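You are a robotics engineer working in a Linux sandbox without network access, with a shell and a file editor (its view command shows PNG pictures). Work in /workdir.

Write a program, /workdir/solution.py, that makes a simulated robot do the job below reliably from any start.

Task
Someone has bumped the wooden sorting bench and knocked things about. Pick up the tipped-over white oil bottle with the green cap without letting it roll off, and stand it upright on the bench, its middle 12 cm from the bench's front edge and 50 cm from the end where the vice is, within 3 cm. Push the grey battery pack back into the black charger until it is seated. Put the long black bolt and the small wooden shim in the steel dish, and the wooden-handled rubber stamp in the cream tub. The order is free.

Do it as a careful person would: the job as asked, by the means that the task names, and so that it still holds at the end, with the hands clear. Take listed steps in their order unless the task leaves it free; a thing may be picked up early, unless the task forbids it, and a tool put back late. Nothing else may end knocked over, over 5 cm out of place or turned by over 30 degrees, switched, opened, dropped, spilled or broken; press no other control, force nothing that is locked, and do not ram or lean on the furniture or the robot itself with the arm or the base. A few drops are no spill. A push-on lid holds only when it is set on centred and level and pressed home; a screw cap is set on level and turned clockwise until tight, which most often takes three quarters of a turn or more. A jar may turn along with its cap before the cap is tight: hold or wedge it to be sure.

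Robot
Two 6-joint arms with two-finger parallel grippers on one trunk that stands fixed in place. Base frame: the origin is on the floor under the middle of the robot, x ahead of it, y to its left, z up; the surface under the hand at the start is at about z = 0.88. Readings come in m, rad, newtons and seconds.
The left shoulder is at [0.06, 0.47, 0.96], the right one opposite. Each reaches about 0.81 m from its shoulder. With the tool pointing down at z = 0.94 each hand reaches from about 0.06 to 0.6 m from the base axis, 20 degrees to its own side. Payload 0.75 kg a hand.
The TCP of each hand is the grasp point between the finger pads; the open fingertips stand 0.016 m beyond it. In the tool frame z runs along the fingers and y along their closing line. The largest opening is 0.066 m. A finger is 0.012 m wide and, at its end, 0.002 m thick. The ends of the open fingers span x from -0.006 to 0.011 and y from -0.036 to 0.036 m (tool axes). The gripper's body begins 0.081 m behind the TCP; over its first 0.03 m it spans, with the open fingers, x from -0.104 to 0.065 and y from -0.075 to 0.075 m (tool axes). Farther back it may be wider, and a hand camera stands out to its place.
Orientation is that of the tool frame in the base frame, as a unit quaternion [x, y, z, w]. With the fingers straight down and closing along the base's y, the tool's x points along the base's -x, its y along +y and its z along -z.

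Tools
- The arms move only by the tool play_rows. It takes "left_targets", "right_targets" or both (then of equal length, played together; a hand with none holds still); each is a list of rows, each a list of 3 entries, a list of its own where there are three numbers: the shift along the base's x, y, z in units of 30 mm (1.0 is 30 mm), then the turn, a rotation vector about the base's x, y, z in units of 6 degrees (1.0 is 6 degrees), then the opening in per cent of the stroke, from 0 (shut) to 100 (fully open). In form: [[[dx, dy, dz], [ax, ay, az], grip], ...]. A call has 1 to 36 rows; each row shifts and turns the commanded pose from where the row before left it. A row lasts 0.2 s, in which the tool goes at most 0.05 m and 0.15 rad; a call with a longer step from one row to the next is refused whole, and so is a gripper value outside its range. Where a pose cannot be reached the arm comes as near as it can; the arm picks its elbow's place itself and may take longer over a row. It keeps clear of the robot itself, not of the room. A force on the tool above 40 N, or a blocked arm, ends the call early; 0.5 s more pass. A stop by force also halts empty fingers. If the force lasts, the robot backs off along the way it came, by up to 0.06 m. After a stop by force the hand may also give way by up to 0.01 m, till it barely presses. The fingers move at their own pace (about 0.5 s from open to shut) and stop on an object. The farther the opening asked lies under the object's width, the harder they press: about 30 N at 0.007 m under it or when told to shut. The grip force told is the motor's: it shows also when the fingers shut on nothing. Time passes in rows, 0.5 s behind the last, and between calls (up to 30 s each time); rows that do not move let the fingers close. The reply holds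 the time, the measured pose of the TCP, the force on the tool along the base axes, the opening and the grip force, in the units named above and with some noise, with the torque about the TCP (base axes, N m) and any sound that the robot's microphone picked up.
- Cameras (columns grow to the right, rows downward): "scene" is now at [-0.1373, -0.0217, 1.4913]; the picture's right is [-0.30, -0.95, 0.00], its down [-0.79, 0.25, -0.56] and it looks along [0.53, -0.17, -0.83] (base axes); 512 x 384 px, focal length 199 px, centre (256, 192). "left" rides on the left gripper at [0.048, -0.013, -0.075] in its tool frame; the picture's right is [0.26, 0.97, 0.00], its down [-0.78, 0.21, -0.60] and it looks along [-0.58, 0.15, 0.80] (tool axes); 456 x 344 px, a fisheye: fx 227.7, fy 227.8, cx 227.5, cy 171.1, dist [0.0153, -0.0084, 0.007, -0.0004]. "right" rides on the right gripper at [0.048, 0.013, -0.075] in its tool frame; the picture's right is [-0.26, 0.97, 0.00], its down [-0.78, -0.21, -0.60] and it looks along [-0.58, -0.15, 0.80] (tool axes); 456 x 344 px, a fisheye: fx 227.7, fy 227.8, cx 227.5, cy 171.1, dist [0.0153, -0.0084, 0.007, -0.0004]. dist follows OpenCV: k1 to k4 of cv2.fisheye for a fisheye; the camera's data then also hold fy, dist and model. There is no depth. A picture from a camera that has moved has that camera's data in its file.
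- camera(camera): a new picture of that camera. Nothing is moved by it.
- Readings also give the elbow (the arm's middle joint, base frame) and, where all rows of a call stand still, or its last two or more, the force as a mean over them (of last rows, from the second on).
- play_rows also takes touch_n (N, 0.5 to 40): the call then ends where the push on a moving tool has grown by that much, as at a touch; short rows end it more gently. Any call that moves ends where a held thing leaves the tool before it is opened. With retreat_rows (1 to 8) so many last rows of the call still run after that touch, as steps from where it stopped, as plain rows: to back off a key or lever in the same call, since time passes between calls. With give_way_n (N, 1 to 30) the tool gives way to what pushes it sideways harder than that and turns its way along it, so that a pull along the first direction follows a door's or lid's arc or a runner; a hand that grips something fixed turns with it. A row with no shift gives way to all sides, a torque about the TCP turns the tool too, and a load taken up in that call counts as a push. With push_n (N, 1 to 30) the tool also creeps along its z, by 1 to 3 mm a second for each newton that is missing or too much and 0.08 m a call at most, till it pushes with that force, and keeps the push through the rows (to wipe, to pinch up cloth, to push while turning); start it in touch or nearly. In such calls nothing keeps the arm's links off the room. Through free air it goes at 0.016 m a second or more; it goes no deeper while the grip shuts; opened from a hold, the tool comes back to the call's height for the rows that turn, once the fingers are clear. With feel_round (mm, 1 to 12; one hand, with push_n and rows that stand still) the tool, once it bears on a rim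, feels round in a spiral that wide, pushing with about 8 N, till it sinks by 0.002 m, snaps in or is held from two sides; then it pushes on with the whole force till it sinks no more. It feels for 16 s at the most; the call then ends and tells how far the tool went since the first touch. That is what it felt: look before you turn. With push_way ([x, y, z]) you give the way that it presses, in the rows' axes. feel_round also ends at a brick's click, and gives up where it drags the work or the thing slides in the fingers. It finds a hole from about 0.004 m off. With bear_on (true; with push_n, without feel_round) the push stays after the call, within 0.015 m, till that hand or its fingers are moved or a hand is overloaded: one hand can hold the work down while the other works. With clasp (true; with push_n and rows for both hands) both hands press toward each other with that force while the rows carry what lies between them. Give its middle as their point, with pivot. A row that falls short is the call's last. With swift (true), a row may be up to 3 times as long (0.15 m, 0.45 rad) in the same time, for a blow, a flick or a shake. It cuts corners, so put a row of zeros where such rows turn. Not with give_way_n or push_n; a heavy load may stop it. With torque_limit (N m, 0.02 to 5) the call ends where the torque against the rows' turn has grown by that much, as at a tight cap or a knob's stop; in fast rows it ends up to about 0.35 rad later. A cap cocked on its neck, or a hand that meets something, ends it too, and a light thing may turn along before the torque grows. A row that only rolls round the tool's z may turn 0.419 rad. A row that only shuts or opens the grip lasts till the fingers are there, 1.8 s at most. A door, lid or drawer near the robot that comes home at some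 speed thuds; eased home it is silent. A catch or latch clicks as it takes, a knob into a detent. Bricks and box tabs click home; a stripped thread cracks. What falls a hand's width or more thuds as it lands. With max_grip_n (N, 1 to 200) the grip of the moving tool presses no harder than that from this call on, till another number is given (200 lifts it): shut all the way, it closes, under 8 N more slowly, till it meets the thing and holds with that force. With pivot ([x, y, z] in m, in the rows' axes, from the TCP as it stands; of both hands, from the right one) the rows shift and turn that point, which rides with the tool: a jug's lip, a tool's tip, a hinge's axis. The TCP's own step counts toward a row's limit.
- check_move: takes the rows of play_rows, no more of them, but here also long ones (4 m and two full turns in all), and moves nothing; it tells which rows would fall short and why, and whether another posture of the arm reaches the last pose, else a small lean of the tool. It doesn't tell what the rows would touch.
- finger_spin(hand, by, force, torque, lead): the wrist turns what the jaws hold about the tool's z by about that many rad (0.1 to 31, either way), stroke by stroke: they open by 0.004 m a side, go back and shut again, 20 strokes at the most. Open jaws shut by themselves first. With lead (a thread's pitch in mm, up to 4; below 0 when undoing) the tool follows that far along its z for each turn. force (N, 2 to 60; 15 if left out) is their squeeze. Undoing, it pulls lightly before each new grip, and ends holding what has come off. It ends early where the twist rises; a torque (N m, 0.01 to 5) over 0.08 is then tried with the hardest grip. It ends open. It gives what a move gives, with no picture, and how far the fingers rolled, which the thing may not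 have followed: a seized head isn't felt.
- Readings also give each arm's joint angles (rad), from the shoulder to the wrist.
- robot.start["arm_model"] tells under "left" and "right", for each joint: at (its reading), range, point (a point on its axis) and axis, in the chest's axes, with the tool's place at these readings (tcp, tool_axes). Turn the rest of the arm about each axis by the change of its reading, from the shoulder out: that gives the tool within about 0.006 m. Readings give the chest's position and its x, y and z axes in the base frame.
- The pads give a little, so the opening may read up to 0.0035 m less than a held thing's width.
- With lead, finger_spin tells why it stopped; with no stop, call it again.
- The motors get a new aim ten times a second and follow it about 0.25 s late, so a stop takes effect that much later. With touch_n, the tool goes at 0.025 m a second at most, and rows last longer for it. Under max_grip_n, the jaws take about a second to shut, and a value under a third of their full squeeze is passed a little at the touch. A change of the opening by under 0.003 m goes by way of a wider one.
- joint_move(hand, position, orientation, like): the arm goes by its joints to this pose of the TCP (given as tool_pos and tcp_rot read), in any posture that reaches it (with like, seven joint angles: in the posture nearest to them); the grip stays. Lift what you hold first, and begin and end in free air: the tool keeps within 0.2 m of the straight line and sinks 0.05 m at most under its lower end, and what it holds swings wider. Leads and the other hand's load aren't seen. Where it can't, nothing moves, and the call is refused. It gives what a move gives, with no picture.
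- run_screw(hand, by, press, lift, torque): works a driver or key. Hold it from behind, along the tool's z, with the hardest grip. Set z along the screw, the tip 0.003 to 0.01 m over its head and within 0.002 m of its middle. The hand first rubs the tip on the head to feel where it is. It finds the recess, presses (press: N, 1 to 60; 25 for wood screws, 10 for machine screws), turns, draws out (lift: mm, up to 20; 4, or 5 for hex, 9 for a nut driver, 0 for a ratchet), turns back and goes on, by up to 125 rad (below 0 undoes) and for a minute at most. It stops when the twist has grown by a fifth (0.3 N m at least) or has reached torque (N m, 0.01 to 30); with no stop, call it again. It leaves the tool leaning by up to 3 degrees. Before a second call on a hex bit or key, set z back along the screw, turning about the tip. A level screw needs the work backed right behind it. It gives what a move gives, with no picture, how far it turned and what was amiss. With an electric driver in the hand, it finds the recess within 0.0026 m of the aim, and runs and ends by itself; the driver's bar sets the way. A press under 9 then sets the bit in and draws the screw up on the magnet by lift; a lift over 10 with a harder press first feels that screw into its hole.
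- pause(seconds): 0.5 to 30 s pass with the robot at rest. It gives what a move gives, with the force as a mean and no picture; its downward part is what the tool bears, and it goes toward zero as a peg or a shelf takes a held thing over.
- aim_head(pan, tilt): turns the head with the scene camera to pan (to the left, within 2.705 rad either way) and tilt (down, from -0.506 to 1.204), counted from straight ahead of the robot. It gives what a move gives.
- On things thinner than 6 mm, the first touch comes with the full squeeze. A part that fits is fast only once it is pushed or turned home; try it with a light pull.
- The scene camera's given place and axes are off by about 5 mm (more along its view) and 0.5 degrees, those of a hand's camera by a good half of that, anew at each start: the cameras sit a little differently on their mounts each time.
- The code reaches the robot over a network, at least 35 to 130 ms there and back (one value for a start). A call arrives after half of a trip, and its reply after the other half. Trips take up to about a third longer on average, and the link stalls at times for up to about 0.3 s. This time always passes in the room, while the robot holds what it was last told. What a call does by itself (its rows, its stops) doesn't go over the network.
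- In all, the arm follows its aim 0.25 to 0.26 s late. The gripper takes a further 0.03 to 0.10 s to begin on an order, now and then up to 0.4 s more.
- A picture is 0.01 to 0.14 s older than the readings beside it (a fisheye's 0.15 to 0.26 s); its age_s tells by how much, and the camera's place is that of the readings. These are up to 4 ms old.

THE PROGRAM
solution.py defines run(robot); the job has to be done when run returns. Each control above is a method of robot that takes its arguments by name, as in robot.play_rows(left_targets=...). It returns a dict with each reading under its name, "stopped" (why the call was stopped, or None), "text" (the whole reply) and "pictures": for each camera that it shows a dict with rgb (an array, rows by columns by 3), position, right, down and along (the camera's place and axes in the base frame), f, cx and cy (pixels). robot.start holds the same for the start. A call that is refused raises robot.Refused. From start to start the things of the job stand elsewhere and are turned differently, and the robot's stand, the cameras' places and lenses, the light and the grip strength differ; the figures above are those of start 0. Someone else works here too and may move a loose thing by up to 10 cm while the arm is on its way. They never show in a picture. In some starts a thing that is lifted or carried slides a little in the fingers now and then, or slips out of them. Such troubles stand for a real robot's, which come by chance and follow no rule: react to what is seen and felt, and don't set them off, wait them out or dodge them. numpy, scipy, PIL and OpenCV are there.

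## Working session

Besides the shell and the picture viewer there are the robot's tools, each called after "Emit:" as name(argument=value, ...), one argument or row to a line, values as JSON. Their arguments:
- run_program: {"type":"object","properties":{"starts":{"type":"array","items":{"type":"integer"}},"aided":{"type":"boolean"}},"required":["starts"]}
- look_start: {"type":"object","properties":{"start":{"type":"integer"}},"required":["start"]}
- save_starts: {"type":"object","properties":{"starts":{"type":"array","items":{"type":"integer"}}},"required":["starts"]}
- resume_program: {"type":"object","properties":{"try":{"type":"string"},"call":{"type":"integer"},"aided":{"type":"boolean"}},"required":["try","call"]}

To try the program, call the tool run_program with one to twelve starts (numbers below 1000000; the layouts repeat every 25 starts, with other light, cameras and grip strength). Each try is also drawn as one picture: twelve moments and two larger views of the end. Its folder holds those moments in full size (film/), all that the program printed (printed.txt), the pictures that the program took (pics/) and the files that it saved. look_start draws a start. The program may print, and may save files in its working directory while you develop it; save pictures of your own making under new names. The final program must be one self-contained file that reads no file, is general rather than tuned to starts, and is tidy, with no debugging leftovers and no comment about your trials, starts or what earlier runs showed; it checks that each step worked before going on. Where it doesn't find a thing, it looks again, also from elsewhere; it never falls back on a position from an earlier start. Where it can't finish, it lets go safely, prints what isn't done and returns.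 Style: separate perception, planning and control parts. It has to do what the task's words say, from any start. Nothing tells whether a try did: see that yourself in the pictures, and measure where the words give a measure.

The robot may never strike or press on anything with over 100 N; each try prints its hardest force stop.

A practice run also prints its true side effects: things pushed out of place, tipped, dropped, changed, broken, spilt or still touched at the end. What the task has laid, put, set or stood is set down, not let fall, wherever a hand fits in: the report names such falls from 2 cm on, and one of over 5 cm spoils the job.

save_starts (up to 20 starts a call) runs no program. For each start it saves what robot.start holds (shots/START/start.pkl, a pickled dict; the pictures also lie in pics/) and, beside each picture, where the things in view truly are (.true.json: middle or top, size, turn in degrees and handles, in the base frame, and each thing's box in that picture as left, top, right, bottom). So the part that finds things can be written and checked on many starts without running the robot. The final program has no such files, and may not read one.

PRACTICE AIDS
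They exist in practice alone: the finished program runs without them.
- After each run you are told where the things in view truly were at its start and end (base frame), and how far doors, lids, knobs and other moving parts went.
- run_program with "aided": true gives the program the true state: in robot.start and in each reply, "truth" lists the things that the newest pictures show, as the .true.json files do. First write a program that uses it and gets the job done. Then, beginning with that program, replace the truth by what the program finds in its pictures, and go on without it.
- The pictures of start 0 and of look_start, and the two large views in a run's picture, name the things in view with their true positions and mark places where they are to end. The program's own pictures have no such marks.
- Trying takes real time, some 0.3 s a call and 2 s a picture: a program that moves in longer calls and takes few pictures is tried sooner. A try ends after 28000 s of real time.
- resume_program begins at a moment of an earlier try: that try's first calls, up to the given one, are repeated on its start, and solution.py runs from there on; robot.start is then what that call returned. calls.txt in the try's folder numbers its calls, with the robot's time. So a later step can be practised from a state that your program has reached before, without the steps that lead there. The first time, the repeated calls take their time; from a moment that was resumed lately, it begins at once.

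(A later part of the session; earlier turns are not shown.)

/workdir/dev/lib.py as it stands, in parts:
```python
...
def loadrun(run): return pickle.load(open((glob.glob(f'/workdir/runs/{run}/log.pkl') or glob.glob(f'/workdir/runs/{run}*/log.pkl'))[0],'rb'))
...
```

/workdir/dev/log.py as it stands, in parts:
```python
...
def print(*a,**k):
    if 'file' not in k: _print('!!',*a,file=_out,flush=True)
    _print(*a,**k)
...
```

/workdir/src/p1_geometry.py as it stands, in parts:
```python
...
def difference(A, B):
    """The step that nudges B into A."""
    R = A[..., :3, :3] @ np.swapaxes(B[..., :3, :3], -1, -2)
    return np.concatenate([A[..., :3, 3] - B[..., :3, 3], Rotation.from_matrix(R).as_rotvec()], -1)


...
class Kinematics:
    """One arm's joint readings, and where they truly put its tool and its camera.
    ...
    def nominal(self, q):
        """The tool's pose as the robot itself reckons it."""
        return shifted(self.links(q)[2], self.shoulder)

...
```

```bash
cd /workdir; for s in 5 7 11 13; do echo == $s; grep -E ">> (step|down|fe|se|tr|2)|<|setback|plan " runs/013_start$s/trace.txt | cut -c1-200 | sed 's/ F \[.*//' ; done
```

```text
== 5
   plan battery right  cost 0.4 tilt 30 28 q2 1.20 0.97 open 66
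   plan battery right  cost 0.4 tilt 25 25 q2 1.10 0.87 open 66
   >> step foot [-0.1 20.1 46.3] lean [-0.6 -0.1] yaw 0.3
   >> down foot [-1.  19.7 38.1] lean [-0.4 -0.1] yaw 0.0
   >> step foot [-1.6 19.  44.2] lean [0.4 0.1] yaw -0.5
   >> down foot [-1.6 18.3 42.4] lean [0.3 0.3] yaw -0.3
   >> step foot [ 0.2 19.7 46.2] lean [-0.1 -0.1] yaw 0.0
   >> down foot [ 1.2 19.7 42.6] lean [-0.4 -0.1] yaw -0.1
   >> step foot [-0.4 17.8 44. ] lean [0.5 0.1] yaw -0.3
   >> down foot [ 0.  17.6 40.2] lean [0.3 0.3] yaw 0.2
   >> step foot [-0.3 21.8 47.6] lean [-0.2 -0.2] yaw -0.2
   >> down foot [ 1.2 22.2 47.6] lean [-1.  -0.3] yaw 0.1
   >> step foot [ 0.3 19.6 47.1] lean [-0.1 -0. ] yaw 0.0
   >> down foot [ 0.2 19.9 40.6] lean [ 0.  -0.1] yaw -0.1
   >> feel from 3 3 foot [ 2.6 22.9 50.9] lean [-0.9 -0.3] yaw 0.1
   <122 play_rows> stopped in row 4 (right hand): it sank and bears again, or is held from two sides; the commanded pose is now the measured one | ['the right tool went since the first touch: [-0.0044
   >> felt foot [ 2.3 20.3 18.9] lean [-4.4 -0.2] yaw 0.4
   >> seen foot [ 2.  20.  19.4] lean [-4.4 -0.3] yaw 0.6
   >> true [-0.9 20.2 23. ] -180.0 0 [0.63, -0.225, 0.904] 0
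   >> 20 foot [ 6.4 20.  18.2] lean [-6.9 -1. ] yaw 1.0
   >> seen foot [ 4.  20.4 19. ] lean [-7.  -1.1] yaw 0.8
   >> true [ 0.1 20.1 23. ] -179.0 0 [0.632, -0.224, 0.904] 0
   >> 28 foot [12.2 23.5 19.5] lean [-9.8 -1.9] yaw 1.6
   >> seen foot [ 6.1 20.8 19. ] lean [-9.7 -1.6] yaw 0.6
   >> true [-0.5 20.2 23. ] -179.0 0 [0.638, -0.221, 0.904] 0
   >> true {'name': 'spare battery pack', 'centre': [0.63, -0.205, 0.927], 'size': [0.05, 0.045, 0.054], 'yaw': -172.0, 'tilt': 0, 'foot_top_z': [0.9, 0.953]} {'name': 'battery charger', 'centre': [0.
== 7
   plan battery right  cost 0.0 tilt 10 10 q2 1.59 1.00 open 66
   plan battery right  cost 0.0 tilt 10 10 q2 1.59 1.00 open 66
   >> step foot [-0.1 19.6 47.4] lean [-0.   0.1] yaw -0.4
   >> down foot [-0.7 19.5 43.9] lean [0.1 0.1] yaw 0.1
   >> step foot [-4.4 19.7 46.2] lean [1.  0.2] yaw 0.3
   >> down foot [-3.1 19.8 47.6] lean [1.6 0.4] yaw -0.1
   >> step foot [ 2.4 21.1 43.3] lean [-1.2 -0.5] yaw 0.0
   >> down foot [ 2.3 21.1 38.2] lean [-1.2 -0.5] yaw 0.1
   >> step foot [-0.  17.4 47.3] lean [0.7 0.2] yaw 0.0
   >> down foot [-1.  17.7 47.8] lean [1.4 0.3] yaw -0.0
   >> step foot [-0.7 22.1 47.3] lean [0.1 0. ] yaw -0.1
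   >> down foot [-1.3 22.3 47.3] lean [0.8 0.1] yaw 0.1
   >> step foot [-0.1 16.2 47.8] lean [0.4 0.1] yaw 0.3
   >> down foot [-0.3 16.5 48.3] lean [0.9 0.1] yaw 0.1
   >> feel from -3 -3 foot [-2.6 17.3 48.6] lean [0.6 0. ] yaw -0.1
   <120 play_rows> None | ['the right tool went since the first touch: [0.0041, 0.0092, -0.0026]']
   >> felt foot [-11.9   8.8  44.5] lean [4.3 0.1] yaw -0.7
== 11
   plan battery right  cost 0.6 tilt 30 24 q2 1.12 0.95 open 66
   plan battery right  cost 0.5 tilt 30 24 q2 1.70 0.95 open 66
   >> step foot [-1.5 21.  48.2] lean [ 0.  -0.4] yaw 0.1
   >> down foot [ 0.4 20.2 41. ] lean [-0.1 -0.6] yaw 0.1
   >> step foot [-0.1 20.2 49.8] lean [0.1 0.2] yaw 0.2
   >> down foot [-0.5 20.8 49.1] lean [0.3 0.5] yaw -0.3
   >> step foot [ 1.3 20.8 44.2] lean [-0.2 -0.5] yaw -0.1
   >> down foot [-0.1 20.1 42.5] lean [ 0.  -0.3] yaw -0.0
   >> step foot [ 0.2 22.6 44.8] lean [-0.3 -0.6] yaw 0.3
   >> down foot [ 0.3 22.4 38.3] lean [-0.4 -0.8] yaw 0.1
   >> step foot [-0.6 15.8 48.3] lean [0.6 0.8] yaw -0.2
   >> down foot [-0.6 16.1 48.2] lean [0.8 1.5] yaw 0.0
   >> step foot [-0.3 19.8 47. ] lean [-0.3 -0.5] yaw 0.3
   >> down foot [-0.1 20.9 44.6] lean [-0.3 -0.8] yaw 0.3
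   >> feel from -3 -3 foot [-2.3 16.8 47.5] lean [0.3 0.8] yaw -0.1
   <122 play_rows> None | ['the right tool went since the first touch: [0.0033, 0.0038, -0.0019]']
   >> felt foot [-3.5  7.6 45.5] lean [1.4 5.1] yaw 0.2
   >> seen foot [-2.8  5.4 45.3] lean [1.4 5.1] yaw 3.3
   >> true [-1.4  2.8 51. ] -176.0 4 [0.626, -0.219, 0.91] 4
   >> 20 foot [-3.2  4.5 44.3] lean [1.4 5.8] yaw 3.2
   >> seen foot [-3.1  4.7 45.2] lean [1.5 5.8] yaw 3.3
   >> true [-2.1  2.1 51. ] -176.0 4 [0.626, -0.219, 0.91] 4
   >> 28 foot [-2.9  1.5 46.4] lean [1.9 7.6] yaw 3.0
   >> seen foot [-3.3  2.5 45.1] lean [1.9 7.5] yaw 2.7
   >> true [-3.5  2.1 51. ] -176.0 4 [0.626, -0.218, 0.91] 4
   >> true {'name': 'spare battery pack', 'centre': [0.621, -0.215, 0.961], 'size': [0.05, 0.045, 0.054], 'yaw': -23.0, 'tilt': 5, 'foot_top_z': [0.932, 0.99]} {'name': 'battery charger', 'centre': [0
== 13
   plan battery right  cost 0.1 tilt 10 11 q2 1.26 0.90 open 66
   plan battery right  cost 0.1 tilt 10 12 q2 1.27 0.92 open 66
   >> step foot [ 0.5 19.2 45.6] lean [-0.2  0.2] yaw -0.2
   >> down foot [-0.8 19.6 43.7] lean [0.1 0.1] yaw -0.2
   >> step foot [-1.9 19.8 45.9] lean [ 0.3 -0.2] yaw 0.0
   >> down foot [-3.2 21.3 43.3] lean [ 0.7 -0.2] yaw -0.2
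   >> step foot [ 2.6 20.  45.2] lean [-1.1  0.3] yaw 0.1
   >> down foot [ 1.5 20.2 42.2] lean [-0.8  0.1] yaw 0.1
   >> step foot [-0.4 17.7 43.9] lean [-0.5  0.2] yaw 0.1
   >> down foot [ 0.7 17.2 39.5] lean [-0.8  0.3] yaw -0.0
   >> step foot [ 0.7 20.9 42.1] lean [-0.1  0.3] yaw 0.3
   >> down foot [ 0.4 23.3 40.9] lean [ 0.1 -0. ] yaw -0.1
   >> step foot [-0.6 20.5 45.3] lean [0.1 0. ] yaw -0.1
   >> down foot [ 0.6 19.2 38.2] lean [-0.3  0.2] yaw -0.1
   >> feel from -3 -3 foot [-3.5 17.1 49.1] lean [ 0.5 -0.3] yaw 0.2
   <119 play_rows> stopped in row 4 (right hand): it sank and bears again, or is held from two sides; the commanded pose is now the measured one | ['the right tool went since the first touch: [-0.0014
   >> felt foot [-2.8 17.2 30.2] lean [ 3.5 -0.6] yaw -0.9
   >> seen foot [-2.8 16.5 30.5] lean [ 3.4 -0.5] yaw -0.9
   >> true [ 5.3 18.5 44. ] 7.0 24 [0.576, -0.204, 0.904] 0
   >> 20 foot [-9.  19.1 25.5] lean [ 6.2 -1.6] yaw -1.2
   >> seen foot [-8.7 19.1 26.2] lean [ 6.2 -1.6] yaw -1.2
   >> true [ 8.5 18.4 41. ] 8.0 32 [0.583, -0.2, 0.904] 0
   >> 28 foot [-13.4  22.6  22.2] lean [ 8.  -2.5] yaw -1.2
   >> seen foot [-13.3  21.9  21.8] lean [ 8.  -2.5] yaw -1.1
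   >> true [ 7.8 19.1 39. ] 9.0 38 [0.587, -0.198, 0.904] 0
   <125 play_rows> None | ["right hand out of reach, approached as far as the arm can: row 1 (row 1: the arm can't take that pose from this posture; short by 0.0 m and 0.087 rad)"]
setback the charger is not where it was
   plan battery right  cost 0.2 tilt 15 22 q2 1.02 1.04 open 66
   plan battery right  cost 0.2 tilt 20 18 q2 1.10 0.97 open 66
   >> step foot [ 0.5 19.9 44.5] lean [-0.4  0.1] yaw -0.1
   >> down foot [ 0.9 19.9 37.8] lean [-0.6  0.2] yaw 0.0
   >> step foot [-2.9 20.3 50.5] lean [ 0.9 -0.3] yaw -0.3
   >> down foot [-2.9 20.6 49.4] lean [ 1.7 -0.5] yaw -0.0
   >> step foot [ 1.9 19.4 46. ] lean [-0.8  0.3] yaw 0.1
   >> down foot [ 2.6 19.3 39.8] lean [-1.   0.4] yaw 0.1
   >> step foot [ 1.3 18.  43.7] lean [-0.4  0. ] yaw 0.3
   >> down foot [ 0.4 18.3 41.8] lean [-0.2  0.1] yaw -0.1
   >> step foot [-0.9 22.5 54.8] lean [ 1.8 -0.4] yaw 0.3
   >> down foot [-2.1 22.  56. ] lean [ 1.2 -0.4] yaw 0.2
   >> step foot [ 1.6 20.7 43.6] lean [ 0.3 -0.5] yaw 0.0
   >> down foot [ 1.5 20.3 40.9] lean [ 0.3 -0.4] yaw -0.0
   >> feel from -3 -3 foot [-3.3 17.2 48.8] lean [ 0.4 -0.1] yaw 0.0
   <212 play_rows> stopped in row 4 (right hand): it sank and bears again, or is held from two sides; the commanded pose is now the measured one | ['the right tool went since the first touch: [-0.0002
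   >> felt foot [-5.8 17.2 27.7] lean [ 0.7 -0.4] yaw -1.0
   >> seen foot [-1.5 19.5 28. ] lean [ 0.7 -0.4] yaw -0.1
   >> true [-0.  20.5 23. ] 180.0 0 [0.588, -0.196, 0.904] 0
   >> 20 foot [-6.5 20.5 27.2] lean [ 3.7 -0.9] yaw -0.6
   >> seen foot [-3.8 19.6 27.7] lean [ 3.7 -0.9] yaw -0.4
   >> true [-0.  20.5 23. ] 180.0 0 [0.59, -0.194, 0.904] 0
   >> 28 foot [-9.2 21.1 26.9] lean [ 5.9 -1.5] yaw -0.5
   >> seen foot [-5.5 20.  27.2] lean [ 5.9 -1.4] yaw -0.5
   >> true [-1.  19.8 23. ] 180.0 0 [0.593, -0.193, 0.904] 0
   <218 play_rows> None | ["right hand out of reach, approached as far as the arm can: row 1 (row 1: the arm can't take that pose from this posture; short by 0.0 m and 0.087 rad)"]
   >> true {'name': 'spare battery pack', 'centre': [0.602, -0.213, 0.931], 'size': [0.05, 0.045, 0.054], 'yaw': 42.0, 'tilt': 3, 'foot_top_z': [0.903, 0.959]} {'name': 'battery charger', 'centre': [0
```

```bash
cd /workdir; cat src/p4b_grasps.py
```

```text
OPEN_MARGIN, RELEASE_MARGIN = 22 * MM, 12 * MM
HOVER = 0.06
YAWS, TILTS = np.radians(np.arange(0, 360, 15)), np.radians(np.arange(-55, 56, 5))
CONTAINER_FLOOR, LONGEST_FALL = 3 * MM, 26 * MM
SEAT = np.array([0, 20, 23.2]) * MM


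@dataclass
class Pinch:
    """Where the pads may close on a thing, in mm.

    points are in the thing's frame, the best one first. The fingers close along its axis, or any way across its z
    if that is None, and that line may slope by lean. The fingertips stay at least tips above the bench.
    """
    points: list
    axis: int | None
    width: float
    lean: float = 0.12
    tips: float = 3.0


PINCHES = {
    'bottle': [Pinch([(0, 0, z) for z in (54, 46, 62, 70)], None, 45.6, lean=0.27)],
    'stamp': [Pinch([(0, 0, 60)], None, 31)],
    'shim': [Pinch([(x, y, z) for x in (0, -15, 15, -30, 30, -44, 44)], axis, width)
             for axis, width, y, z in ((Y, 11.8, 0, 9.8), (Z, 19.6, 0, 9.8))],
    'bolt': [Pinch([(0, 0, z) for z in (24, 15, 33, 42)], X, 5.4, lean=0.3, tips=0.0)],
    'battery': [Pinch([(0, 0, 44)], X, 51), Pinch([(0, 0, 44)], Y, 45.8)],
}


@dataclass
class Held:
    """A thing between the fingers: its pose in the tool frame and its width there."""
    name: str
    place: np.ndarray
    width: float

    @property
    def points(self):
        return apply(self.place, MODELS[self.name].points)


@dataclass
class Goals:
    """Poses that a thing may be left in and their costs; it comes from rise away along way, over a floor."""
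    poses: np.ndarray
    costs: np.ndarray
    rise: float
    floor: float = 0.0
    way: np.ndarray = field(default_factory=UP.copy)


@dataclass
class Plan:
    """An arm, the hold that it takes with fingers that come in at some opening, and the pose that the thing is to get."""
    cost: float
    kin: Kinematics
    held: Held
    goal: np.ndarray
    opening: float = MAX_GAP


def tightness(room):
    """The cost of having little free space."""
    return np.where(room > -2 * MM, (np.maximum(9 * MM - room, 0) / (3.5 * MM)) ** 2, np.inf)


def strain(kin, tools):
    """Postures for tool poses, and what each costs: for leaning, for nearing a limit and for stretching."""
    q = kin.joints(tools)
    freedom, lean = kin.freedom(q), np.arccos(np.clip(-tools[..., Z, Z], -1, 1))
    cost = 0.8 * lean ** 2 + (np.maximum(0.15 - freedom, 0) / 0.12) ** 2 + (np.maximum(1 - q[..., 2], 0) / 0.27) ** 3
    return q, np.where((freedom > 0) & (lean < 1.05), cost, np.inf)


def passage(world, kin, q, gap, rise, way=UP):
    """The cost of the fingers' way to a posture."""
    path = raised(kin, q, np.array([0, 0.2, 0.45, 0.7, 1]) * rise, way)
    if kin.freedom(path).min() < -0.04:
        return np.inf
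    return tightness(world.room(kin, path, gap, floor=-FAR).min())


def grasps(place, pinch):
    """Tool poses for a pinch on a thing that lies at place, and what each costs for being off the best point."""
    R, points = place[:3, :3], np.array(pinch.points) * MM
    ways = (R @ turn(Z, YAWS))[..., X] if pinch.axis is None else R[:, pinch.axis] * [[1], [-1]]
    ways = ways[np.abs(ways[:, Z]) < pinch.lean]
    i, j, tilt = grid(np.arange(len(ways)), np.arange(len(points)), TILTS)
    down = unit(ways[i] * ways[i, Z:] - UP)
    along = down * np.cos(tilt)[:, None] + np.cross(ways[i], down) * np.sin(tilt)[:, None]
    axes = np.stack([np.cross(ways[i], along), ways[i], along], -1)
    tools = pose(axes, apply(place, points[j]) - axes @ Gripper.PAD)
    lift = np.maximum(BENCH_Z + pinch.tips * MM - Gripper.lowest(tools, pinch.width * MM + OPEN_MARGIN), 0)
    costs = (length(points[j] - points[0]) / 0.045) ** 2 + 6 * ways[i, Z] ** 2 + (lift / 0.015) ** 2
    return shifted(tools, lift[:, None] * UP), costs


def endings(kin, holds, width, goals):
    """Postures and costs, without regard to obstacles, for each hold and each goal."""
    tools = goals.poses @ inverse(holds)[..., None, :, :]
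    q, costs = strain(kin, tools)
    clear = Gripper.lowest(tools, width + RELEASE_MARGIN) > BENCH_Z + goals.floor - 2 * MM
    return q, np.where(clear, costs + goals.costs, np.inf)


def plan_release(world, kin, held, goals, bound=np.inf, near=None):
    """The cheapest way to leave a held thing at one of the goals, at a cost under the bound; near prefers a posture."""
    q, costs = endings(kin, held.place, held.width, goals)
    if near is not None:
        costs = costs + np.nan_to_num(np.minimum(6 * length(q - near), 1 + 0.1 * length(q - near)))
    order = np.argsort(costs)[:min(600, (costs < bound).sum())]
    gap, best = held.width + RELEASE_MARGIN, None
    for batch in np.array_split(order, len(order) // 60 + 1):
        if not len(batch) or costs[batch[0]] >= bound:
            break
        rough = costs[batch] + tightness(world.room(kin, q[batch], gap, floor=-FAR, stride=5))
        for i, least in sorted(zip(batch, rough), key=lambda pair: pair[1])[:8]:
            cost = costs[i] + passage(world, kin, q[i], gap, goals.rise, goals.way) if least < bound else np.inf
            if cost < bound:
                best, bound = Plan(cost, kin, held, goals.poses[i]), cost - 0.1
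    return best


def options(kin, name, place, goals):
    """Every (least cost, cost at the grasp, posture, hold) that the arm can reach at both ends, cheapest first."""
    some = np.argsort(goals.costs + np.random.default_rng(0).exponential(1.0, len(goals.costs)))[:500]
    sparse, found = replace(goals, poses=goals.poses[some], costs=goals.costs[some]), []
    for pinch in PINCHES[name]:
        tools, costs = grasps(place, pinch)
        q, effort = strain(kin, tools)
        keep = np.isfinite(effort)
        q, costs, holds = q[keep], (costs + effort)[keep], inverse(tools[keep]) @ place
        ends = endings(kin, holds, pinch.width * MM, sparse)[1].min(1, initial=np.inf)
        found += [(costs[i] + ends[i], costs[i], q[i], Held(name, holds[i], pinch.width * MM))
                  for i in np.flatnonzero(np.isfinite(ends))]
    return sorted(found, key=lambda option: option[0])


def plan_transfer(world, arms, name, goals, bound=np.inf):
    """The cheapest way for one of the arms to take a thing to one of the goals, or None."""
    best, emptied = None, world.changed(name, None)
    for kin in arms:
        tried = 0
        for least, cost, q, held in options(kin, name, world.poses[name], goals):
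            if least >= bound or tried == 40:
                break
            openings = np.minimum(held.width + np.array([OPEN_MARGIN, RELEASE_MARGIN]), MAX_GAP)
            tight, opening = min((passage(world, kin, q, gap, HOVER), gap) for gap in openings)
            if least + tight < bound:
                tried += 1
                plan = plan_release(emptied, kin, held, goals, bound - cost - tight)
                if plan:
                    best = replace(plan, cost=plan.cost + cost + tight, opening=opening)
                    bound = best.cost - 0.1
    return best


def spots(world, name, rests, centres, costs, wanted, floor=0.0, drops=(0,), pitches=(0,)):
    """Goals for setting a thing down over any of the centres, in any turn, with the wanted room beside it.

    It may be let go from the given drops (mm), and with one end raised by the given pitches (degrees).
    """
    model, found = MODELS[name], []
    i, yaw, drop = grid(np.arange(len(centres)), YAWS, np.array(drops) * MM)
    places = pose(turn(Z, yaw), np.c_[centres[i, :2], BENCH_Z + floor + drop])
    for rest, pitch in itertools.product(rests, np.radians(pitches)):
        pitched = model.resting(turn(np.argmin(np.abs(rest[:2, :3]) @ model.half), pitch) @ rest[:3, :3])
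        fall = drop + (apply(pitched, model.middle) - apply(rest, model.middle))[Z]
        poses = (places @ pitched)[fall < LONGEST_FALL]
        room = world.distance(apply(poses, thinned(model.points, 8 * MM)), [name]).min(1)
        cost = (costs[i] + fall / 0.012 + np.maximum(fall - 0.016, 0) / 0.002)[fall < LONGEST_FALL]
        found.append((poses[room > 0.5 * MM], (cost + 3 * np.maximum(1 - room / wanted, 0) ** 2)[room > 0.5 * MM]))
    return Goals(*map(np.concatenate, zip(*found)), 0.03, floor)


def disc(radius, spacing):
    """Level offsets on a grid, within a radius."""
    steps = np.arange(-(radius // spacing), radius // spacing + 1) * spacing
    offsets = np.c_[(*grid(steps, steps), np.zeros(len(steps) ** 2))]
    return offsets[length(offsets) <= radius + 1e-9]


def goals_inside(world, name, container):
    model, vessel = MODELS[name], MODELS[container]
    radius = max(vessel.half[:2].min() - model.half.max() - 0.008, 0.005)
    offsets = disc(radius, max(radius / 3.2, 0.004))
    slender = np.median(model.half) < 0.3 * model.half.max()
    goals = spots(world, name, model.rests if slender else model.rests[:1], world.middle(container) + offsets,
                  0.3 * (length(offsets) / radius) ** 2, 0.004, CONTAINER_FLOOR, (0, 4, 9, 15, 21),
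                  np.array([0, -1, 1, -2, 2]) * 0.4 / model.half.max() if slender else (0,))
    return replace(goals, rise=2 * vessel.half[Z] + 0.017)


def goals_standing(world, name, point):
    offsets = disc(0.02, 0.005)
    return spots(world, name, MODELS[name].rests[:1], point + offsets, (length(offsets) / 0.008) ** 2, 0.012)


def goals_seated(world, name, charger):
    poses = world.poses[charger] @ pose(turn(Z, np.array([0, np.pi])), SEAT)
    return Goals(poses, np.zeros(2), 0.045, way=world.poses[charger][:3, Z])


def goals_free(world, name, point):
    """Goals on the open bench, cheaper near a point."""
    centres = apply(world.bench, np.c_[(*grid(np.arange(0.08, 0.42, 0.035), np.arange(-0.8, -0.24, 0.04), [0.0]),)])
    rests = MODELS[name].rests
    return spots(world, name, rests[:1] if name == 'bottle' else rests, centres, length((centres - point)[:, :2]) / 0.2,
                 0.035)


def plan_relay(world, arms, name, goals, bound, rng):
    """A transfer to a spot on the bench from which a second one reaches the goals; its cost is that of both."""
    free = goals_free(world, name, (world.middle(name) + goals.poses[0, :3, 3]) / 2)
    ranked = []
    for i in np.argsort(free.costs + rng.exponential(1.5, len(free.costs)))[:60]:
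        stop = replace(free, poses=free.poses[[i]], costs=free.costs[[i]])
        least = min([option[0] for kin in arms for option in options(kin, name, world.poses[name], stop)], default=np.inf)
        if least < bound:
            least += min([option[0] for kin in arms for option in options(kin, name, free.poses[i], goals)], default=np.inf)
        ranked.append((least, stop))
    best = None
    for least, stop in sorted(ranked, key=lambda pair: pair[0])[:8]:
        first = plan_transfer(world, arms, name, stop, bound) if least < bound else None
        second = first and plan_transfer(world.changed(name, stop.poses[0]), arms, name, goals, bound - first.cost)
        if second:
            best = replace(first, cost=first.cost + second.cost)
            bound = best.cost - 0.3
    return best


def goals_near(world, name, place):
    """Goals at and close beside a resting pose."""
    offsets = disc(0.04, 0.02)
    rest = MODELS[name].resting(place[:3, :3])
    goals = spots(world, name, [rest], apply(place, MODELS[name].middle) + offsets, length(offsets) / 0.02, 0.03)
    return replace(goals, costs=goals.costs + 4 * length(difference(goals.poses, place)[:, 3:]))


def tight_only(world, plan):
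    """Whether a plan's grasp has room enough, so that clearing other things away would not make it better."""
    q = plan.kin.joints(world.poses[plan.held.name] @ inverse(plan.held.place))
    return plan.cost < 10 and passage(world, plan.kin, q, plan.opening, HOVER) < 1
```

```bash
cd /workdir; cat src/p1_geometry.py; cat dev/lib.py
```

```text
# ======================================================================================
# Geometry
# ======================================================================================

X, Y, Z = 0, 1, 2
UP = np.array([0.0, 0.0, 1.0])


def turn(axis, angle):
    """Rotation matrices about a coordinate axis; the angle may be an array."""
    i, j = (axis + 1) % 3, (axis + 2) % 3
    R = np.zeros(np.shape(angle) + (3, 3))
    R[..., axis, axis] = 1
    R[..., i, i] = R[..., j, j] = np.cos(angle)
    R[..., j, i] = np.sin(angle)
    R[..., i, j] = -np.sin(angle)
    return R


def pose(R=np.eye(3), p=(0, 0, 0)):
    R, p = np.asarray(R, float), np.asarray(p, float)
    T = np.zeros(np.broadcast_shapes(R.shape[:-2], p.shape[:-1]) + (4, 4))
    T[..., :3, :3], T[..., :3, 3], T[..., 3, 3] = R, p, 1
    return T


def inverse(T):
    R = np.swapaxes(T[..., :3, :3], -1, -2)
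    return pose(R, -(R @ T[..., :3, 3:])[..., 0])


def apply(T, points):
    """Points (n, 3) as placed by one pose, or by each of a batch of poses."""
    points = np.asarray(points, float)
    if T.ndim == 2:
        return points @ T[:3, :3].T + T[:3, 3]
    return points @ np.swapaxes(T[..., :3, :3], -1, -2) + T[..., None, :3, 3]


def shifted(T, shift):
    return pose(T[..., :3, :3], T[..., :3, 3] + shift)


def nudged(T, step):
    """The pose shifted by step[:3] and turned about its own origin by the rotation vector step[3:]."""
    step = np.asarray(step, float)
    return pose(Rotation.from_rotvec(step[..., 3:]).as_matrix() @ T[..., :3, :3], T[..., :3, 3] + step[..., :3])


def difference(A, B):
    """The step that nudges B into A."""
    R = A[..., :3, :3] @ np.swapaxes(B[..., :3, :3], -1, -2)
    return np.concatenate([A[..., :3, 3] - B[..., :3, 3], Rotation.from_matrix(R).as_rotvec()], -1)


def length(v):
    return np.linalg.norm(v, axis=-1)


def unit(v):
    return v / (length(v)[..., None] + 1e-12)


def attitude(heading, tilt, roll=0.0):
    """Tool axes for fingers that point down, leant outward by tilt and sideways by roll."""
    return turn(Z, heading) @ turn(Y, np.pi - np.asarray(tilt)) @ turn(X, roll)


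def grid(*axes):
    """Every combination of the given values, as one flat array for each axis."""
    return [a.ravel() for a in np.meshgrid(*axes, indexing='ij')]


def sample(image, pixels, blend=cv2.INTER_LINEAR):
    """Image values at the given pixels; zero outside the picture."""
    flat = np.asarray(pixels, np.float32).reshape(-1, 2)
    padded = np.pad(flat, ((0, -len(flat) % 1024 or 1024 * (len(flat) == 0)), (0, 0))).reshape(-1, 1024, 2)
    values = cv2.remap(image, padded, None, blend)
    return values.reshape((-1,) + image.shape[2:])[:len(flat)].reshape(pixels.shape[:-1] + image.shape[2:])


class Kinematics:
    """One arm's joint readings, and where they truly put its tool and its camera.

    error holds what calibration finds: six joint offsets, then a nudge of the camera on its mount,
    then a nudge of the shoulder.
    """

    LOW = np.array([-3.05, -1.81, 0.20, -3.05, -1.83, -3.05])
    HIGH = np.array([3.05, 1.22, 3.10, 3.05, 2.19, 3.05])
    UPPER_ARM, FOREARM, HAND = np.array([0.06, 0, 0.3]), 0.3, 0.2
    ERROR_SPREAD = np.array([0.04, 0.02, 0.02, 0.06, 0.03, 0.06] + [0.003] * 3 + [0.005] * 3
                            + [0.003] * 3 + [0.005] * 3)

    def __init__(self, side, start):
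        self.side = side
        self.sign = 1 if side == 'left' else -1
        self.shoulder = np.array([0.06, 0.47 * self.sign, 0.96])
        self.error = np.zeros(18)
        self.mount = inverse(self.nominal(self.read(start))) @ given_pose(start['pictures'][side])

    def read(self, reply):
        q = np.array(reply[self.side + '_joint angles'])[[0, 1, 3, 4, 5, 6]]
        return q * [-1, 1, 1, -1, 1, -1] if self.side == 'left' else q

    def links(self, q):
        """Elbow, wrist and tool pose, counted from the shoulder."""
        R = turn(Z, q[..., 0]) @ turn(Y, q[..., 1])
        elbow = R @ self.UPPER_ARM
        R = R @ turn(Y, q[..., 2])
        wrist = elbow + self.FOREARM * R[..., Z]
        R = R @ turn(Z, q[..., 3]) @ turn(Y, q[..., 4]) @ turn(Z, q[..., 5])
        return elbow, wrist, pose(R, wrist + self.HAND * R[..., Z])

    def spine(self, q):
        """Centres and radii of spheres that hold the upper arm and the forearm."""
        q = q + self.error[:6]
        elbow, wrist, _ = self.links(q)
        knee = (turn(Z, q[..., 0]) @ turn(Y, q[..., 1]))[..., Z] * self.UPPER_ARM[Z]
        centres = np.concatenate([np.linspace(0.3 * knee, knee, 10, axis=-2), np.linspace(elbow, wrist, 13, axis=-2)], -2)
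        return centres + self.shoulder, np.r_[[0.022] * 9, 0.03, [0.032] * 13]

    def base(self, error):
        return nudged(pose(p=self.shoulder), error[12:])

    def nominal(self, q):
        """The tool's pose as the robot itself reckons it."""
        return shifted(self.links(q)[2], self.shoulder)

    def tool(self, q, error=None):
        error = self.error if error is None else error
        return self.base(error) @ self.links(q + error[:6])[2]

    def lens(self, error=None):
        """The camera's pose in the tool frame."""
        return nudged(self.mount, (self.error if error is None else error)[6:12])

    def camera(self, q, error=None):
        return self.tool(q, error) @ self.lens(error)

    def joints(self, T, reach=None):
        """Readings that bring the tool to T: NaN where it is out of reach.

        With reach, a wrist that would lie farther than that from the shoulder is drawn in instead.
        """
        T = inverse(self.base(self.error)) @ T
        R = T[..., :3, :3]
        wrist = T[..., :3, 3] - self.HAND * R[..., Z]
        out, up = np.hypot(wrist[..., X], wrist[..., Y]), wrist[..., Z]
        if reach is not None:
            out = np.minimum(out, np.sqrt(np.maximum(reach ** 2 - up ** 2, 0)))
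        a, b, crank = length(self.UPPER_ARM), self.FOREARM, np.arctan2(*self.UPPER_ARM[[X, Z]])
        cosine = (out ** 2 + up ** 2 - a * a - b * b) / (2 * a * b)
        bend = np.arccos(np.clip(cosine, -1, 1))
        waist = np.arctan2(wrist[..., Y], wrist[..., X])
        shoulder = np.arctan2(out, up) - np.arctan2(b * np.sin(bend), a + b * np.cos(bend)) - crank
        M = np.swapaxes(turn(Z, waist) @ turn(Y, shoulder + bend + crank), -1, -2) @ R
        q = np.stack([waist, shoulder, bend + crank, np.arctan2(M[..., 1, 2], M[..., 0, 2]),
                      np.arccos(np.clip(M[..., 2, 2], -1, 1)), np.arctan2(M[..., 2, 1], -M[..., 2, 0])], -1)
        return np.where((np.abs(cosine) <= 1)[..., None], q - self.error[:6], np.nan)

    def freedom(self, q):
        """How far a posture is from joint limits, a straight elbow and a straight wrist; below 0 it is unfit."""
        margins = np.concatenate([q - self.LOW - 0.08, self.HIGH - 0.08 - q, q[..., 2:3] - 0.42,
                                  q[..., 4:5] - 0.25, 1.75 - np.abs(q[..., 3:4])], -1)
        return np.nan_to_num(margins.min(-1), nan=-1.0)

    def bearing(self, point):
        return np.arctan2(point[..., Y] - self.shoulder[Y], point[..., X] - self.shoulder[X])


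def given_pose(picture):
    """The camera pose that comes with a picture."""
    u, _, vt = np.linalg.svd(np.array([picture['right'], picture['down'], picture['along']], float).T)
    return pose(u @ vt, picture['position'])


class Camera:
    """A pinhole or fisheye lens at a pose."""

    def __init__(self, picture, place):
        self.pose = place
        self.focal = np.array([picture['f'], picture.get('fy', picture['f'])], float)
        self.centre = np.array([picture['cx'], picture['cy']], float)
        self.fisheye = picture.get('dist')
        self.size = np.array(picture['rgb'].shape[1::-1])

    @property
    def position(self):
        return self.pose[:3, 3]

    def pixels(self, local):
        """Pixels of points given in the camera's own axes."""
        if self.fisheye is None:
            return local[..., :2] / np.maximum(local[..., 2:], 1e-6) * self.focal + self.centre
        off = np.hypot(local[..., 0], local[..., 1]) + 1e-12
        angle = np.arctan2(off, local[..., 2])
        stretch = 1 + angle ** 2 * np.polyval(self.fisheye[::-1], np.minimum(angle, 1.5) ** 2)
        return local[..., :2] * (angle * stretch / off)[..., None] * self.focal + self.centre

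    def local(self, points):
        return (points - self.position) @ self.pose[:3, :3]

    def project(self, points):
        return self.pixels(self.local(points))
import sys,pickle,time,glob,os
os.chdir('/workdir')
import numpy as np, cv2
np.set_printoptions(precision=2,suppress=True,linewidth=220)
def loadrun(run): return pickle.load(open((glob.glob(f'/workdir/runs/{run}/log.pkl') or glob.glob(f'/workdir/runs/{run}*/log.pkl'))[0],'rb'))
def sheet(ims,path,cols=4,s=1.0,labels=None):
    ims=[cv2.resize(np.ascontiguousarray(im[...,::-1]),None,fx=s,fy=s,interpolation=cv2.INTER_CUBIC if s>1 else cv2.INTER_AREA) for im in ims]
    for i,im in enumerate(ims): cv2.putText(im,str(labels[i] if labels else i),(3,14),0,.5,(0,0,255),1)
    while len(ims)%cols: ims.append(ims[0]*0)
    cv2.imwrite(path,np.vstack([np.hstack(ims[i:i+cols]) for i in range(0,len(ims),cols)]))
def use(*names):
    for n in names:
        for f in sorted(glob.glob(f'/workdir/src/{n}*.py')): exec(compile(open(f).read(),f,'exec'),globals())
def views_of(D):
    st=D['start']; K={h:Kinematics(h,st) for h in ('right','left')}; V=[]
    for l in D['log']:
        if l['kind']!='pic': continue
        K[l['side']].error=l['error']
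        v=View(dict(st['pictures'][l['side']],rgb=l['rgb']),K[l['side']],l['q'],l['gap'],WOOD_RGB); v.pose=l['pose']; v.log=l; V.append(v)
    return K,V
def wire(im,v,T,s,col=(0,255,0),k=1):
    lo,hi=s.middle-s.half,s.middle+s.half; C=np.c_[tuple(grid(*zip(lo,hi)))]
    for a in range(8):
        for b in range(a):
            if bin(a^b).count('1')==1:
                P=apply(T,np.linspace(C[a],C[b],30)); P=P[v.local(P)[:,2]>0.02]
                if len(P)>1: cv2.polylines(im,[((v.project(P)+.5)*k).astype(np.int32)],False,col,1,cv2.LINE_AA)

def crop(v,model,T,others=(),size=300,draw=True,pad=1.15):
    c=apply(T,model.middle); r=length(model.half)/length(c-v.position)*v.focal[0]*pad; k=size/2/r; u=v.project(c)
    M=np.array([[k,0,size/2-k*u[0]],[0,k,size/2-k*u[1]]]); im=cv2.warpAffine(np.clip(255*(v.levelled/255)**.7,0,255).astype(np.uint8),M,(size,size),flags=cv2.INTER_CUBIC)
    if draw:
        o=Outline.of(model,T,v,list(others))
        for p,m in zip(v.project(o.points)@M[:,:2].T+M[:,2],o.materials): cv2.circle(im,tuple((p*16).astype(int)),14,(255,0,0) if m[1]==OTHER else (255,255,0),-1,cv2.LINE_AA,4)
    return im
```

```bash
cd /workdir; cat src/p4a_paths.py
```

```text
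# ======================================================================================
# Planning
# ======================================================================================

EASY_REACH, LONGEST_REACH = 0.58, 0.603


class World:
    """The bench, the poses of the things on it, and the last known middles of those that have gone missing."""

    def __init__(self, bench):
        self.bench = bench
        self.poses, self.lost = {}, {}

    def bodies(self, without=()):
        return [(shape, self.bench) for shape in FITTINGS] + \
               [(MODELS[name], place) for name, place in self.poses.items() if name not in without]

    def changed(self, name, place):
        """A copy in which a thing lies elsewhere, or is gone if place is None."""
        world = World(self.bench)
        world.poses = {other: known for other, known in {**self.poses, name: place}.items() if known is not None}
        return world

    def middle(self, name):
        return apply(self.poses[name], MODELS[name].middle)

    def distance(self, points, without=(), within=0.035):
        """From each point to the nearest body; FAR where that is not within the given range."""
        flat = np.ascontiguousarray(points.reshape(-1, 3).T, np.float32)
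        nearest = np.full(flat.shape[1], FAR, np.float32)
        for shape, place in self.bodies(without):
            middle, half = apply(place, shape.middle), np.abs(place[:3, :3]) @ shape.half + within
            near = np.flatnonzero(flat[Z] < middle[Z] + half[Z])
            for axis in (Y, X):
                near = near[np.abs(flat[axis, near] - middle[axis]) < half[axis]]
            if len(near):
                nearest[near] = np.minimum(nearest[near], shape.distance(apply(inverse(place), flat[:, near].T)))
        return nearest.reshape(points.shape[:-1])

    def room(self, kin, q, gap, load=None, floor=0.0, stride=1):
        """The least free space round the arm in each posture.

        load is a carried thing's points in the tool frame. The bench counts as lying floor higher than it does
        for the fingers and the load, and at its true height for the rest. A stride makes the test rough and quick.
        """
        q = np.atleast_2d(q)
        if len(q) > 200:
            return np.concatenate([self.room(kin, part, gap, load, floor, stride)
                                   for part in np.array_split(q, len(q) // 200 + 1)])
        points, extra = Gripper.points(kin, gap)
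        if load is not None:
            points, extra = np.vstack([points, load]), np.r_[extra, np.zeros(len(load))]
        points, extra = apply(kin.tool(q), points[::stride]), extra[::stride]
        above = points[..., Z] - BENCH_Z - np.where(extra > 0, max(floor, 0), floor)
        hand = (np.minimum(self.distance(points), above) - extra).min(1)
        centres, radii = kin.spine(q)
        return np.minimum(hand, (self.distance(centres, within=FAR) - radii).min(1))


def raised(kin, q, heights, way=UP):
    """The postures with the tool lifted by the given heights, and drawn in where the arm would have to stretch."""
    reach = np.maximum(length(kin.links(q + kin.error[:6])[1]), EASY_REACH)
    return kin.joints(shifted(kin.tool(q), np.asarray(heights)[..., None] * way), reach)


def route(world, kin, start, end, gap, load=None, floor=0.0, margin=0.02):
    """A path that rises, crosses just high enough to keep the margin, and sinks; and its least free space."""
    count = int(np.clip(np.abs(end - start).max() / 0.05, 3, 48))
    line, heights = np.linspace(start, end, count), np.r_[np.arange(0, 0.1, 0.0125), np.arange(0.1, 0.27, 0.025)]
    need, best = np.zeros(count), np.full(count, -1.0)
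    for height in heights:
        tight = np.flatnonzero(best < margin)
        if len(tight):
            q = raised(kin, line[tight], height)
            room = np.where(kin.freedom(q) > -0.08, world.room(kin, np.nan_to_num(q), gap, load, floor, 3), -1)
            better = room > best[tight] + 0.001
            need[tight[better]], best[tight[better]] = height, room[better]
    need = np.maximum(need, np.maximum(np.r_[need[1:], 0], np.r_[0, need[:-1]]))
    need = np.minimum(np.maximum.accumulate(need), np.maximum.accumulate(need[::-1])[::-1])
    path = np.vstack([raised(kin, start, np.linspace(0, need[0], 5)[1:-1]), raised(kin, line, need),
                      raised(kin, end, np.linspace(need[-1], 0, 5)[1:-1]), end])
    if np.isnan(path).any() or kin.freedom(path).min() < min(-0.08, kin.freedom(start)):
        return line, -1.0
    return path, world.room(kin, path[3:-4], gap, load, floor).min()


def seen_share(world, arm, q, points, without):
    """For each posture, the share of the points that the hand's camera would show."""
    eyes, clear = arm.kin.camera(q), clear_pixels(arm.lens, arm.kin.lens(), arm.gap, arm.load)
    inside = sample(clear, arm.lens.pixels(apply(inverse(eyes), points))) > 0
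    ways = unit(eyes[:, None, :3, 3] - points)
    sight = points[:, None] + ways[:, :, None] * np.arange(0.01, 0.14, 0.012)[:, None]
    return (inside & (world.distance(sight, without, 0.0).min(-1) > 0)).mean(1)


def lookouts(world, arm, points, name, count, floor, rng):
    """Postures from which the hand's camera sees the points of a thing well, each from another side."""
    kin, middle = arm.kin, points.mean(0)
    nearest = 0.11 + 0.8 * length(points - middle).max()
    heading, tilt, roll, ahead, far = rng.uniform([-1.3, -0.4, -0.5, 0.05, nearest], [1.3, 0.9, 0.5, 0.45, nearest + 0.17],
                                                  (2500, 5)).T
    R = attitude(kin.bearing(middle) + heading, tilt, roll)
    sight = far[:, None] * unit(np.c_[-ahead, 0.15 * ahead * kin.sign, np.ones(len(far))])
    q = kin.joints(pose(R, middle - (R @ (kin.lens()[:3, 3] + sight)[..., None])[..., 0]))
    q = q[(kin.freedom(q) > 0.05) & (q[:, 2] > 0.8)]
    q = q[kin.tool(q)[:, Z, 3] > BENCH_Z + floor + 0.03][:300]
    q = q[world.room(kin, q, arm.gap, arm.load, floor, 3) > 0.022] if len(q) else q
    if not len(q):
        return []
    eyes = kin.camera(q)[:, :3, 3] - middle
    value = seen_share(world, arm, q, points, [name]) ** 2 / length(eyes) * np.minimum(1, unit(eyes)[:, Z] / 0.7)
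    chosen = [arm.q]
    for _ in range(count):
        best = np.argmax(value * np.exp(-0.1 * np.abs(q - chosen[-1]).max(1)))
        chosen.append(q[best])
        value = value * (1 - 0.9 * np.exp(-(length(unit(eyes) - unit(eyes[best])) / 0.5) ** 2))
    return chosen[1:]


def survey_postures(world, arm, count, rng):
    """Postures high over one arm's half of the bench that show it and its edges, and that calibrate the arm."""
    kin, bench = arm.kin, world.bench
    first, last = (-0.62, -0.05) if kin.side == 'left' else (-0.95, -0.35)
    spots = apply(bench, rng.uniform([-0.02, first, 0.18], [0.28, last, 0.25], (1500, 3)))
    heading, tilt, roll = rng.uniform([-1.3, -0.6, -0.25], [1.3, 0.6, 0.25], (len(spots), 3)).T
    q = kin.joints(pose(attitude(kin.bearing(spots) + heading, tilt, roll), spots))
    q = q[(kin.freedom(q) > 0.08) & (q[:, 2] > 0.75)][:400]
    q = q[world.room(kin, q, MAX_GAP, floor=0.12, stride=3) > 0.025]
    eyes = kin.camera(q)
    clear = clear_pixels(arm.lens, kin.lens(), MAX_GAP)

    def quality(x, y, z=0.0):
        local = apply(inverse(eyes), apply(bench, np.stack(np.broadcast_arrays(x, y, z), -1)))
        far = length(local)
        return sample(clear, arm.lens.pixels(local)) * np.minimum(1, (0.3 / far) ** 2) * (far < 0.55)

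    inside = apply(inverse(bench), eyes[:, :3, 3])
    along, across = np.arange(first, min(last, -0.24), 0.04), np.arange(0.2, 0.44, 0.03)
    top = quality(*grid(np.arange(0.02, 0.48, 0.04), np.arange(first - 0.06, min(last + 0.1, -0.12), 0.04)), 0.02)
    front = np.minimum(quality(-0.03, along), quality(0.06, along)) * (inside[:, [X]] > 0.07)
    end = np.minimum(quality(across, -0.04), quality(across, 0.05)) * (inside[:, [Y]] < -0.04)
    seen = np.c_[top, front, end]
    worth = np.concatenate([np.full(part.shape[1], share / part.shape[1])
                            for part, share in ((top, 1.0), (front, 0.15), (end, 0.15))])
    slopes = np.stack([difference(kin.camera(q, kin.error + 1e-3 * e), eyes) for e in np.diag(kin.ERROR_SPREAD)], -1)
    slopes = slopes / 1e-3 / Calibration.PLAY[:, None]
    gains = np.swapaxes(slopes, 1, 2) @ slopes
    known, novel, chosen = np.eye(18), np.ones(len(q)), []
    for _ in range(count):
        learnt = np.linalg.slogdet(known + gains)[1] - np.linalg.slogdet(known)[1]
        best = np.argmax((seen @ worth + 0.02 * learnt) * novel)
        chosen.append(q[best])
        worth, known = worth * (1 - 0.45 * seen[best]), known + gains[best]
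        novel[length(inside - inside[best]) < 0.05] *= 0.5
    return sorted(chosen, key=lambda posture: -kin.sign * posture[0])
```

```bash
cd /workdir; cat > dev/an7.py <<'E'
import sys; sys.path.insert(0,'dev'); import lib; from lib import *
lib.use('p0','p1'); globals().update(vars(lib))
A=[];B=[]
for s in (0,1,2,3,5,7,11):
    D=loadrun('013_start%d'%s); K={h:Kinematics(h,D['start']) for h in ('left','right')}
    for l in D['log']:
        if l['kind']!='follow' or l['reply']['stopped']: continue
        k=K[l['side']]; q=l['q']; J=difference(k.nominal(q+1e-5*np.eye(6)),k.nominal(q)).T/1e-5
        w=np.r_[l['reply'][l['side']+'_wrist_force'],l['reply'][l['side']+'_torque']]
        if l['held']=='battery' and s>=0: A.append(np.r_[s,l['aim']-q]); B.append(J.T@w)
A=np.array(A);B=np.array(B)
print(list(l['reply'].keys()) if 'reply' in l else '')
for j in range(6):
    for s in (0,1,2,5):
        m=A[:,0]==s
        x=A[m,1+j]; y=B[m,j]; c=np.polyfit(x,y,1); print(j,s,c.round(2),'res',np.std(y-np.polyval(c,x)).round(2),'sd',np.std(y).round(2),np.std(x).round(4),end=' | ')
    print()
E
python3 dev/an7.py
```

```text
0 0 [-92.24  -0.05] res 0.37 sd 0.37 0.0006 | 0 1 [-98.03  -0.09] res 0.27 sd 0.29 0.0009 | 0 2 [-137.25   -0.13] res 0.29 sd 0.3 0.0008 | 0 5 [-85.5   -0.03] res 0.38 sd 0.38 0.0005 | 
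1 0 [-108.12   -0.88] res 2.07 sd 2.1 0.003 | 1 1 [-30.54   1.21] res 2.43 sd 2.43 0.0028 | 1 2 [-2.79  0.89] res 2.96 sd 2.96 0.0039 | 1 5 [6.16 2.51] res 2.81 sd 2.81 0.002 | 
2 0 [-155.15    0.73] res 3.37 sd 3.4 0.0028 | 2 1 [-20.57   1.54] res 3.96 sd 3.96 0.0039 | 2 2 [-298.31   -1.65] res 4.44 sd 4.56 0.0034 | 2 5 [-247.25    0.06] res 4.03 sd 4.12 0.0036 | 
3 0 [-21.06   0.  ] res 0.12 sd 0.12 0.002 | 3 1 [-1.58 -0.02] res 0.11 sd 0.11 0.0016 | 3 2 [ 3.27 -0.03] res 0.11 sd 0.11 0.0016 | 3 5 [16.87  0.13] res 0.14 sd 0.14 0.0015 | 
4 0 [-178.67    0.32] res 2.08 sd 2.16 0.0032 | 4 1 [-267.74   -0.01] res 2.33 sd 2.47 0.003 | 4 2 [-296.53   -0.26] res 3.05 sd 3.18 0.0029 | 4 5 [-125.27    0.48] res 2.78 sd 2.81 0.0032 | 
5 0 [ 3.55 -0.  ] res 0.03 sd 0.03 0.0016 | 5 1 [-0.75 -0.01] res 0.03 sd 0.03 0.0019 | 5 2 [ 1.44 -0.  ] res 0.02 sd 0.02 0.0011 | 5 5 [0.19 0.01] res 0.03 sd 0.03 0.0023 | 
```

```bash
cd /workdir; cat > dev/an7.py <<'E'
import sys; sys.path.insert(0,'dev'); import lib; from lib import *
lib.use('p0','p1'); globals().update(vars(lib))
D=loadrun('013_start0'); K={h:Kinematics(h,D['start']) for h in ('left','right')}
F=[l for l in D['log'] if l['kind']=='follow' and l['held']=='battery']
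print(list(F[0]['reply'].keys()))
for l in F[4:22]:
    k=K[l['side']]; q=l['q']; J=difference(k.nominal(q+1e-5*np.eye(6)),k.nominal(q)).T/1e-5
    w=np.r_[l['reply'][l['side']+'_wrist_force'],l['reply'][l['side']+'_torque']]
    print(np.degrees(l['aim']-q),w,J.T@w)
E
python3 dev/an7.py; sed -n 115,127p runs/013_start2/calls.txt | cut -c1-250
```

```text
['stopped', 't', 'left_tool_pos', 'left_tcp_rot', 'left_wrist_force', 'left_torque', 'left_finger_gap', 'left_finger_force', 'left_joint angles', 'left_elbow', 'right_tool_pos', 'right_tcp_rot', 'right_wrist_force', 'right_torque', 'right_finger_gap', 'right_finger_force', 'right_joint angles', 'right_elbow', "right joints allow a turn about the tool's z of", 'chest position', 'chest axes', 'head pan, tilt']
[ 0.   -1.67 -0.25 -0.07 -0.   -0.02] [16.2   7.2   3.   -0.29  0.35  0.  ] [ 0.22 -0.93 -3.89 -0.11 -3.1  -0.06]
[ 0.   -1.67 -0.42 -0.04 -0.06 -0.02] [19.2   8.5   2.9  -0.27  0.3   0.  ] [ 0.25 -0.88 -4.53 -0.11 -3.77 -0.05]
[ 0.   -1.67 -0.11  0.17 -0.15 -0.02] [18.6   7.1   5.1  -0.07  0.44  0.01] [-0.36 -2.1  -5.02 -0.08 -3.65  0.01]
[-0.06 -1.55 -0.31  0.17 -0.07 -0.04] [-6.4  -2.4  -6.4   0.04 -0.33 -0.02] [ 0.14  3.35  3.31  0.01  1.4  -0.  ]
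[-0.06 -1.1  -0.32  0.07  0.02 -0.06] [10.3   4.4   3.3  -0.25  0.21  0.01] [ 0.05 -1.45 -3.03 -0.18 -2.04 -0.07]
[-0.05 -1.7  -0.16  0.02 -0.33 -0.02] [-7.9  -3.4  -6.8   0.11 -0.25  0.01] [-0.04  3.54  3.77  0.05  1.81 -0.  ]
[-0.11 -1.67 -0.39  0.14 -0.12 -0.08] [-14.9   -6.3   -9.9    0.23  -0.34  -0.02] [0.01 5.12 6.21 0.18 3.31 0.06]
[-0.05 -1.67 -0.01 -0.05 -0.13 -0.02] [ 5.4   2.4  -0.8   0.06 -0.1  -0.01] [ 0.05  0.51 -0.89  0.03 -1.17  0.02]
[ 0.01 -1.67 -0.51  0.06 -0.13 -0.05] [ 0.7   0.5  -3.1  -0.24  0.23 -0.01] [ 0.1   2.16  1.29 -0.07  0.36 -0.04]
[ 0.02 -1.55 -0.45  0.    0.33 -0.05] [11.9   5.2   0.7   0.05 -0.13 -0.01] [ 0.09 -0.25 -2.78 -0.   -2.62  0.01]
[ 0.02 -1.44 -0.14  0.03 -0.3  -0.07] [-18.1   -7.6   -9.8    0.12  -0.35   0.02] [ 0.04  5.03  6.9   0.08  3.99 -0.02]
[ 0.02 -1.09 -0.16 -0.08 -0.06 -0.09] [-4.3  -2.4  -3.    0.11 -0.36 -0.03] [-0.35  1.31  1.67 -0.12  0.76  0.02]
[ 0.02 -1.54 -0.38 -0.06 -0.05  0.08] [-0.3   0.7  -3.3   0.09 -0.23  0.  ] [ 0.45  1.72  0.97  0.15 -0.02  0.  ]
[ 0.05 -1.66 -0.62 -0.06  0.04  0.03] [-5.7  -1.7  -6.4  -0.06 -0.07  0.01] [ 0.39  3.64  3.42  0.08  1.51 -0.04]
[ 0.05 -1.67 -0.42 -0.06 -0.01  0.06] [-10.1   -4.    -8.7    0.17  -0.33   0.05] [ 0.18  4.55  4.85  0.14  2.27 -0.03]
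[ 0.02 -1.67 -0.16 -0.18 -0.13  0.06] [ 6.    2.1  -0.9   0.01 -0.1   0.  ] [-0.24  0.61 -0.91 -0.11 -1.22 -0.01]
[-0.07 -1.67 -0.48 -0.04 -0.15 -0.  ] [-14.3   -6.9  -10.2    0.17  -0.36   0.03] [-0.43  5.3   6.3  -0.05  3.28 -0.01]
[ 0.04 -1.66 -0.13 -0.06 -0.47  0.03] [-11.2   -5.5   -8.     0.17  -0.37   0.01] [-0.42  4.09  4.88 -0.06  2.49  0.01]
115 232.7 s play_rows
116 234.1 s play_rows
117 235.4 s play_rows
118 241.9 s play_rows
119 241.9 s camera
120 244.8 s play_rows
121 244.9 s camera
122 247.8 s play_rows
123 247.8 s camera
124 249.0 s play_rows
125 252.1 s play_rows
126 252.9 s play_rows
127 255.1 s play_rows
```

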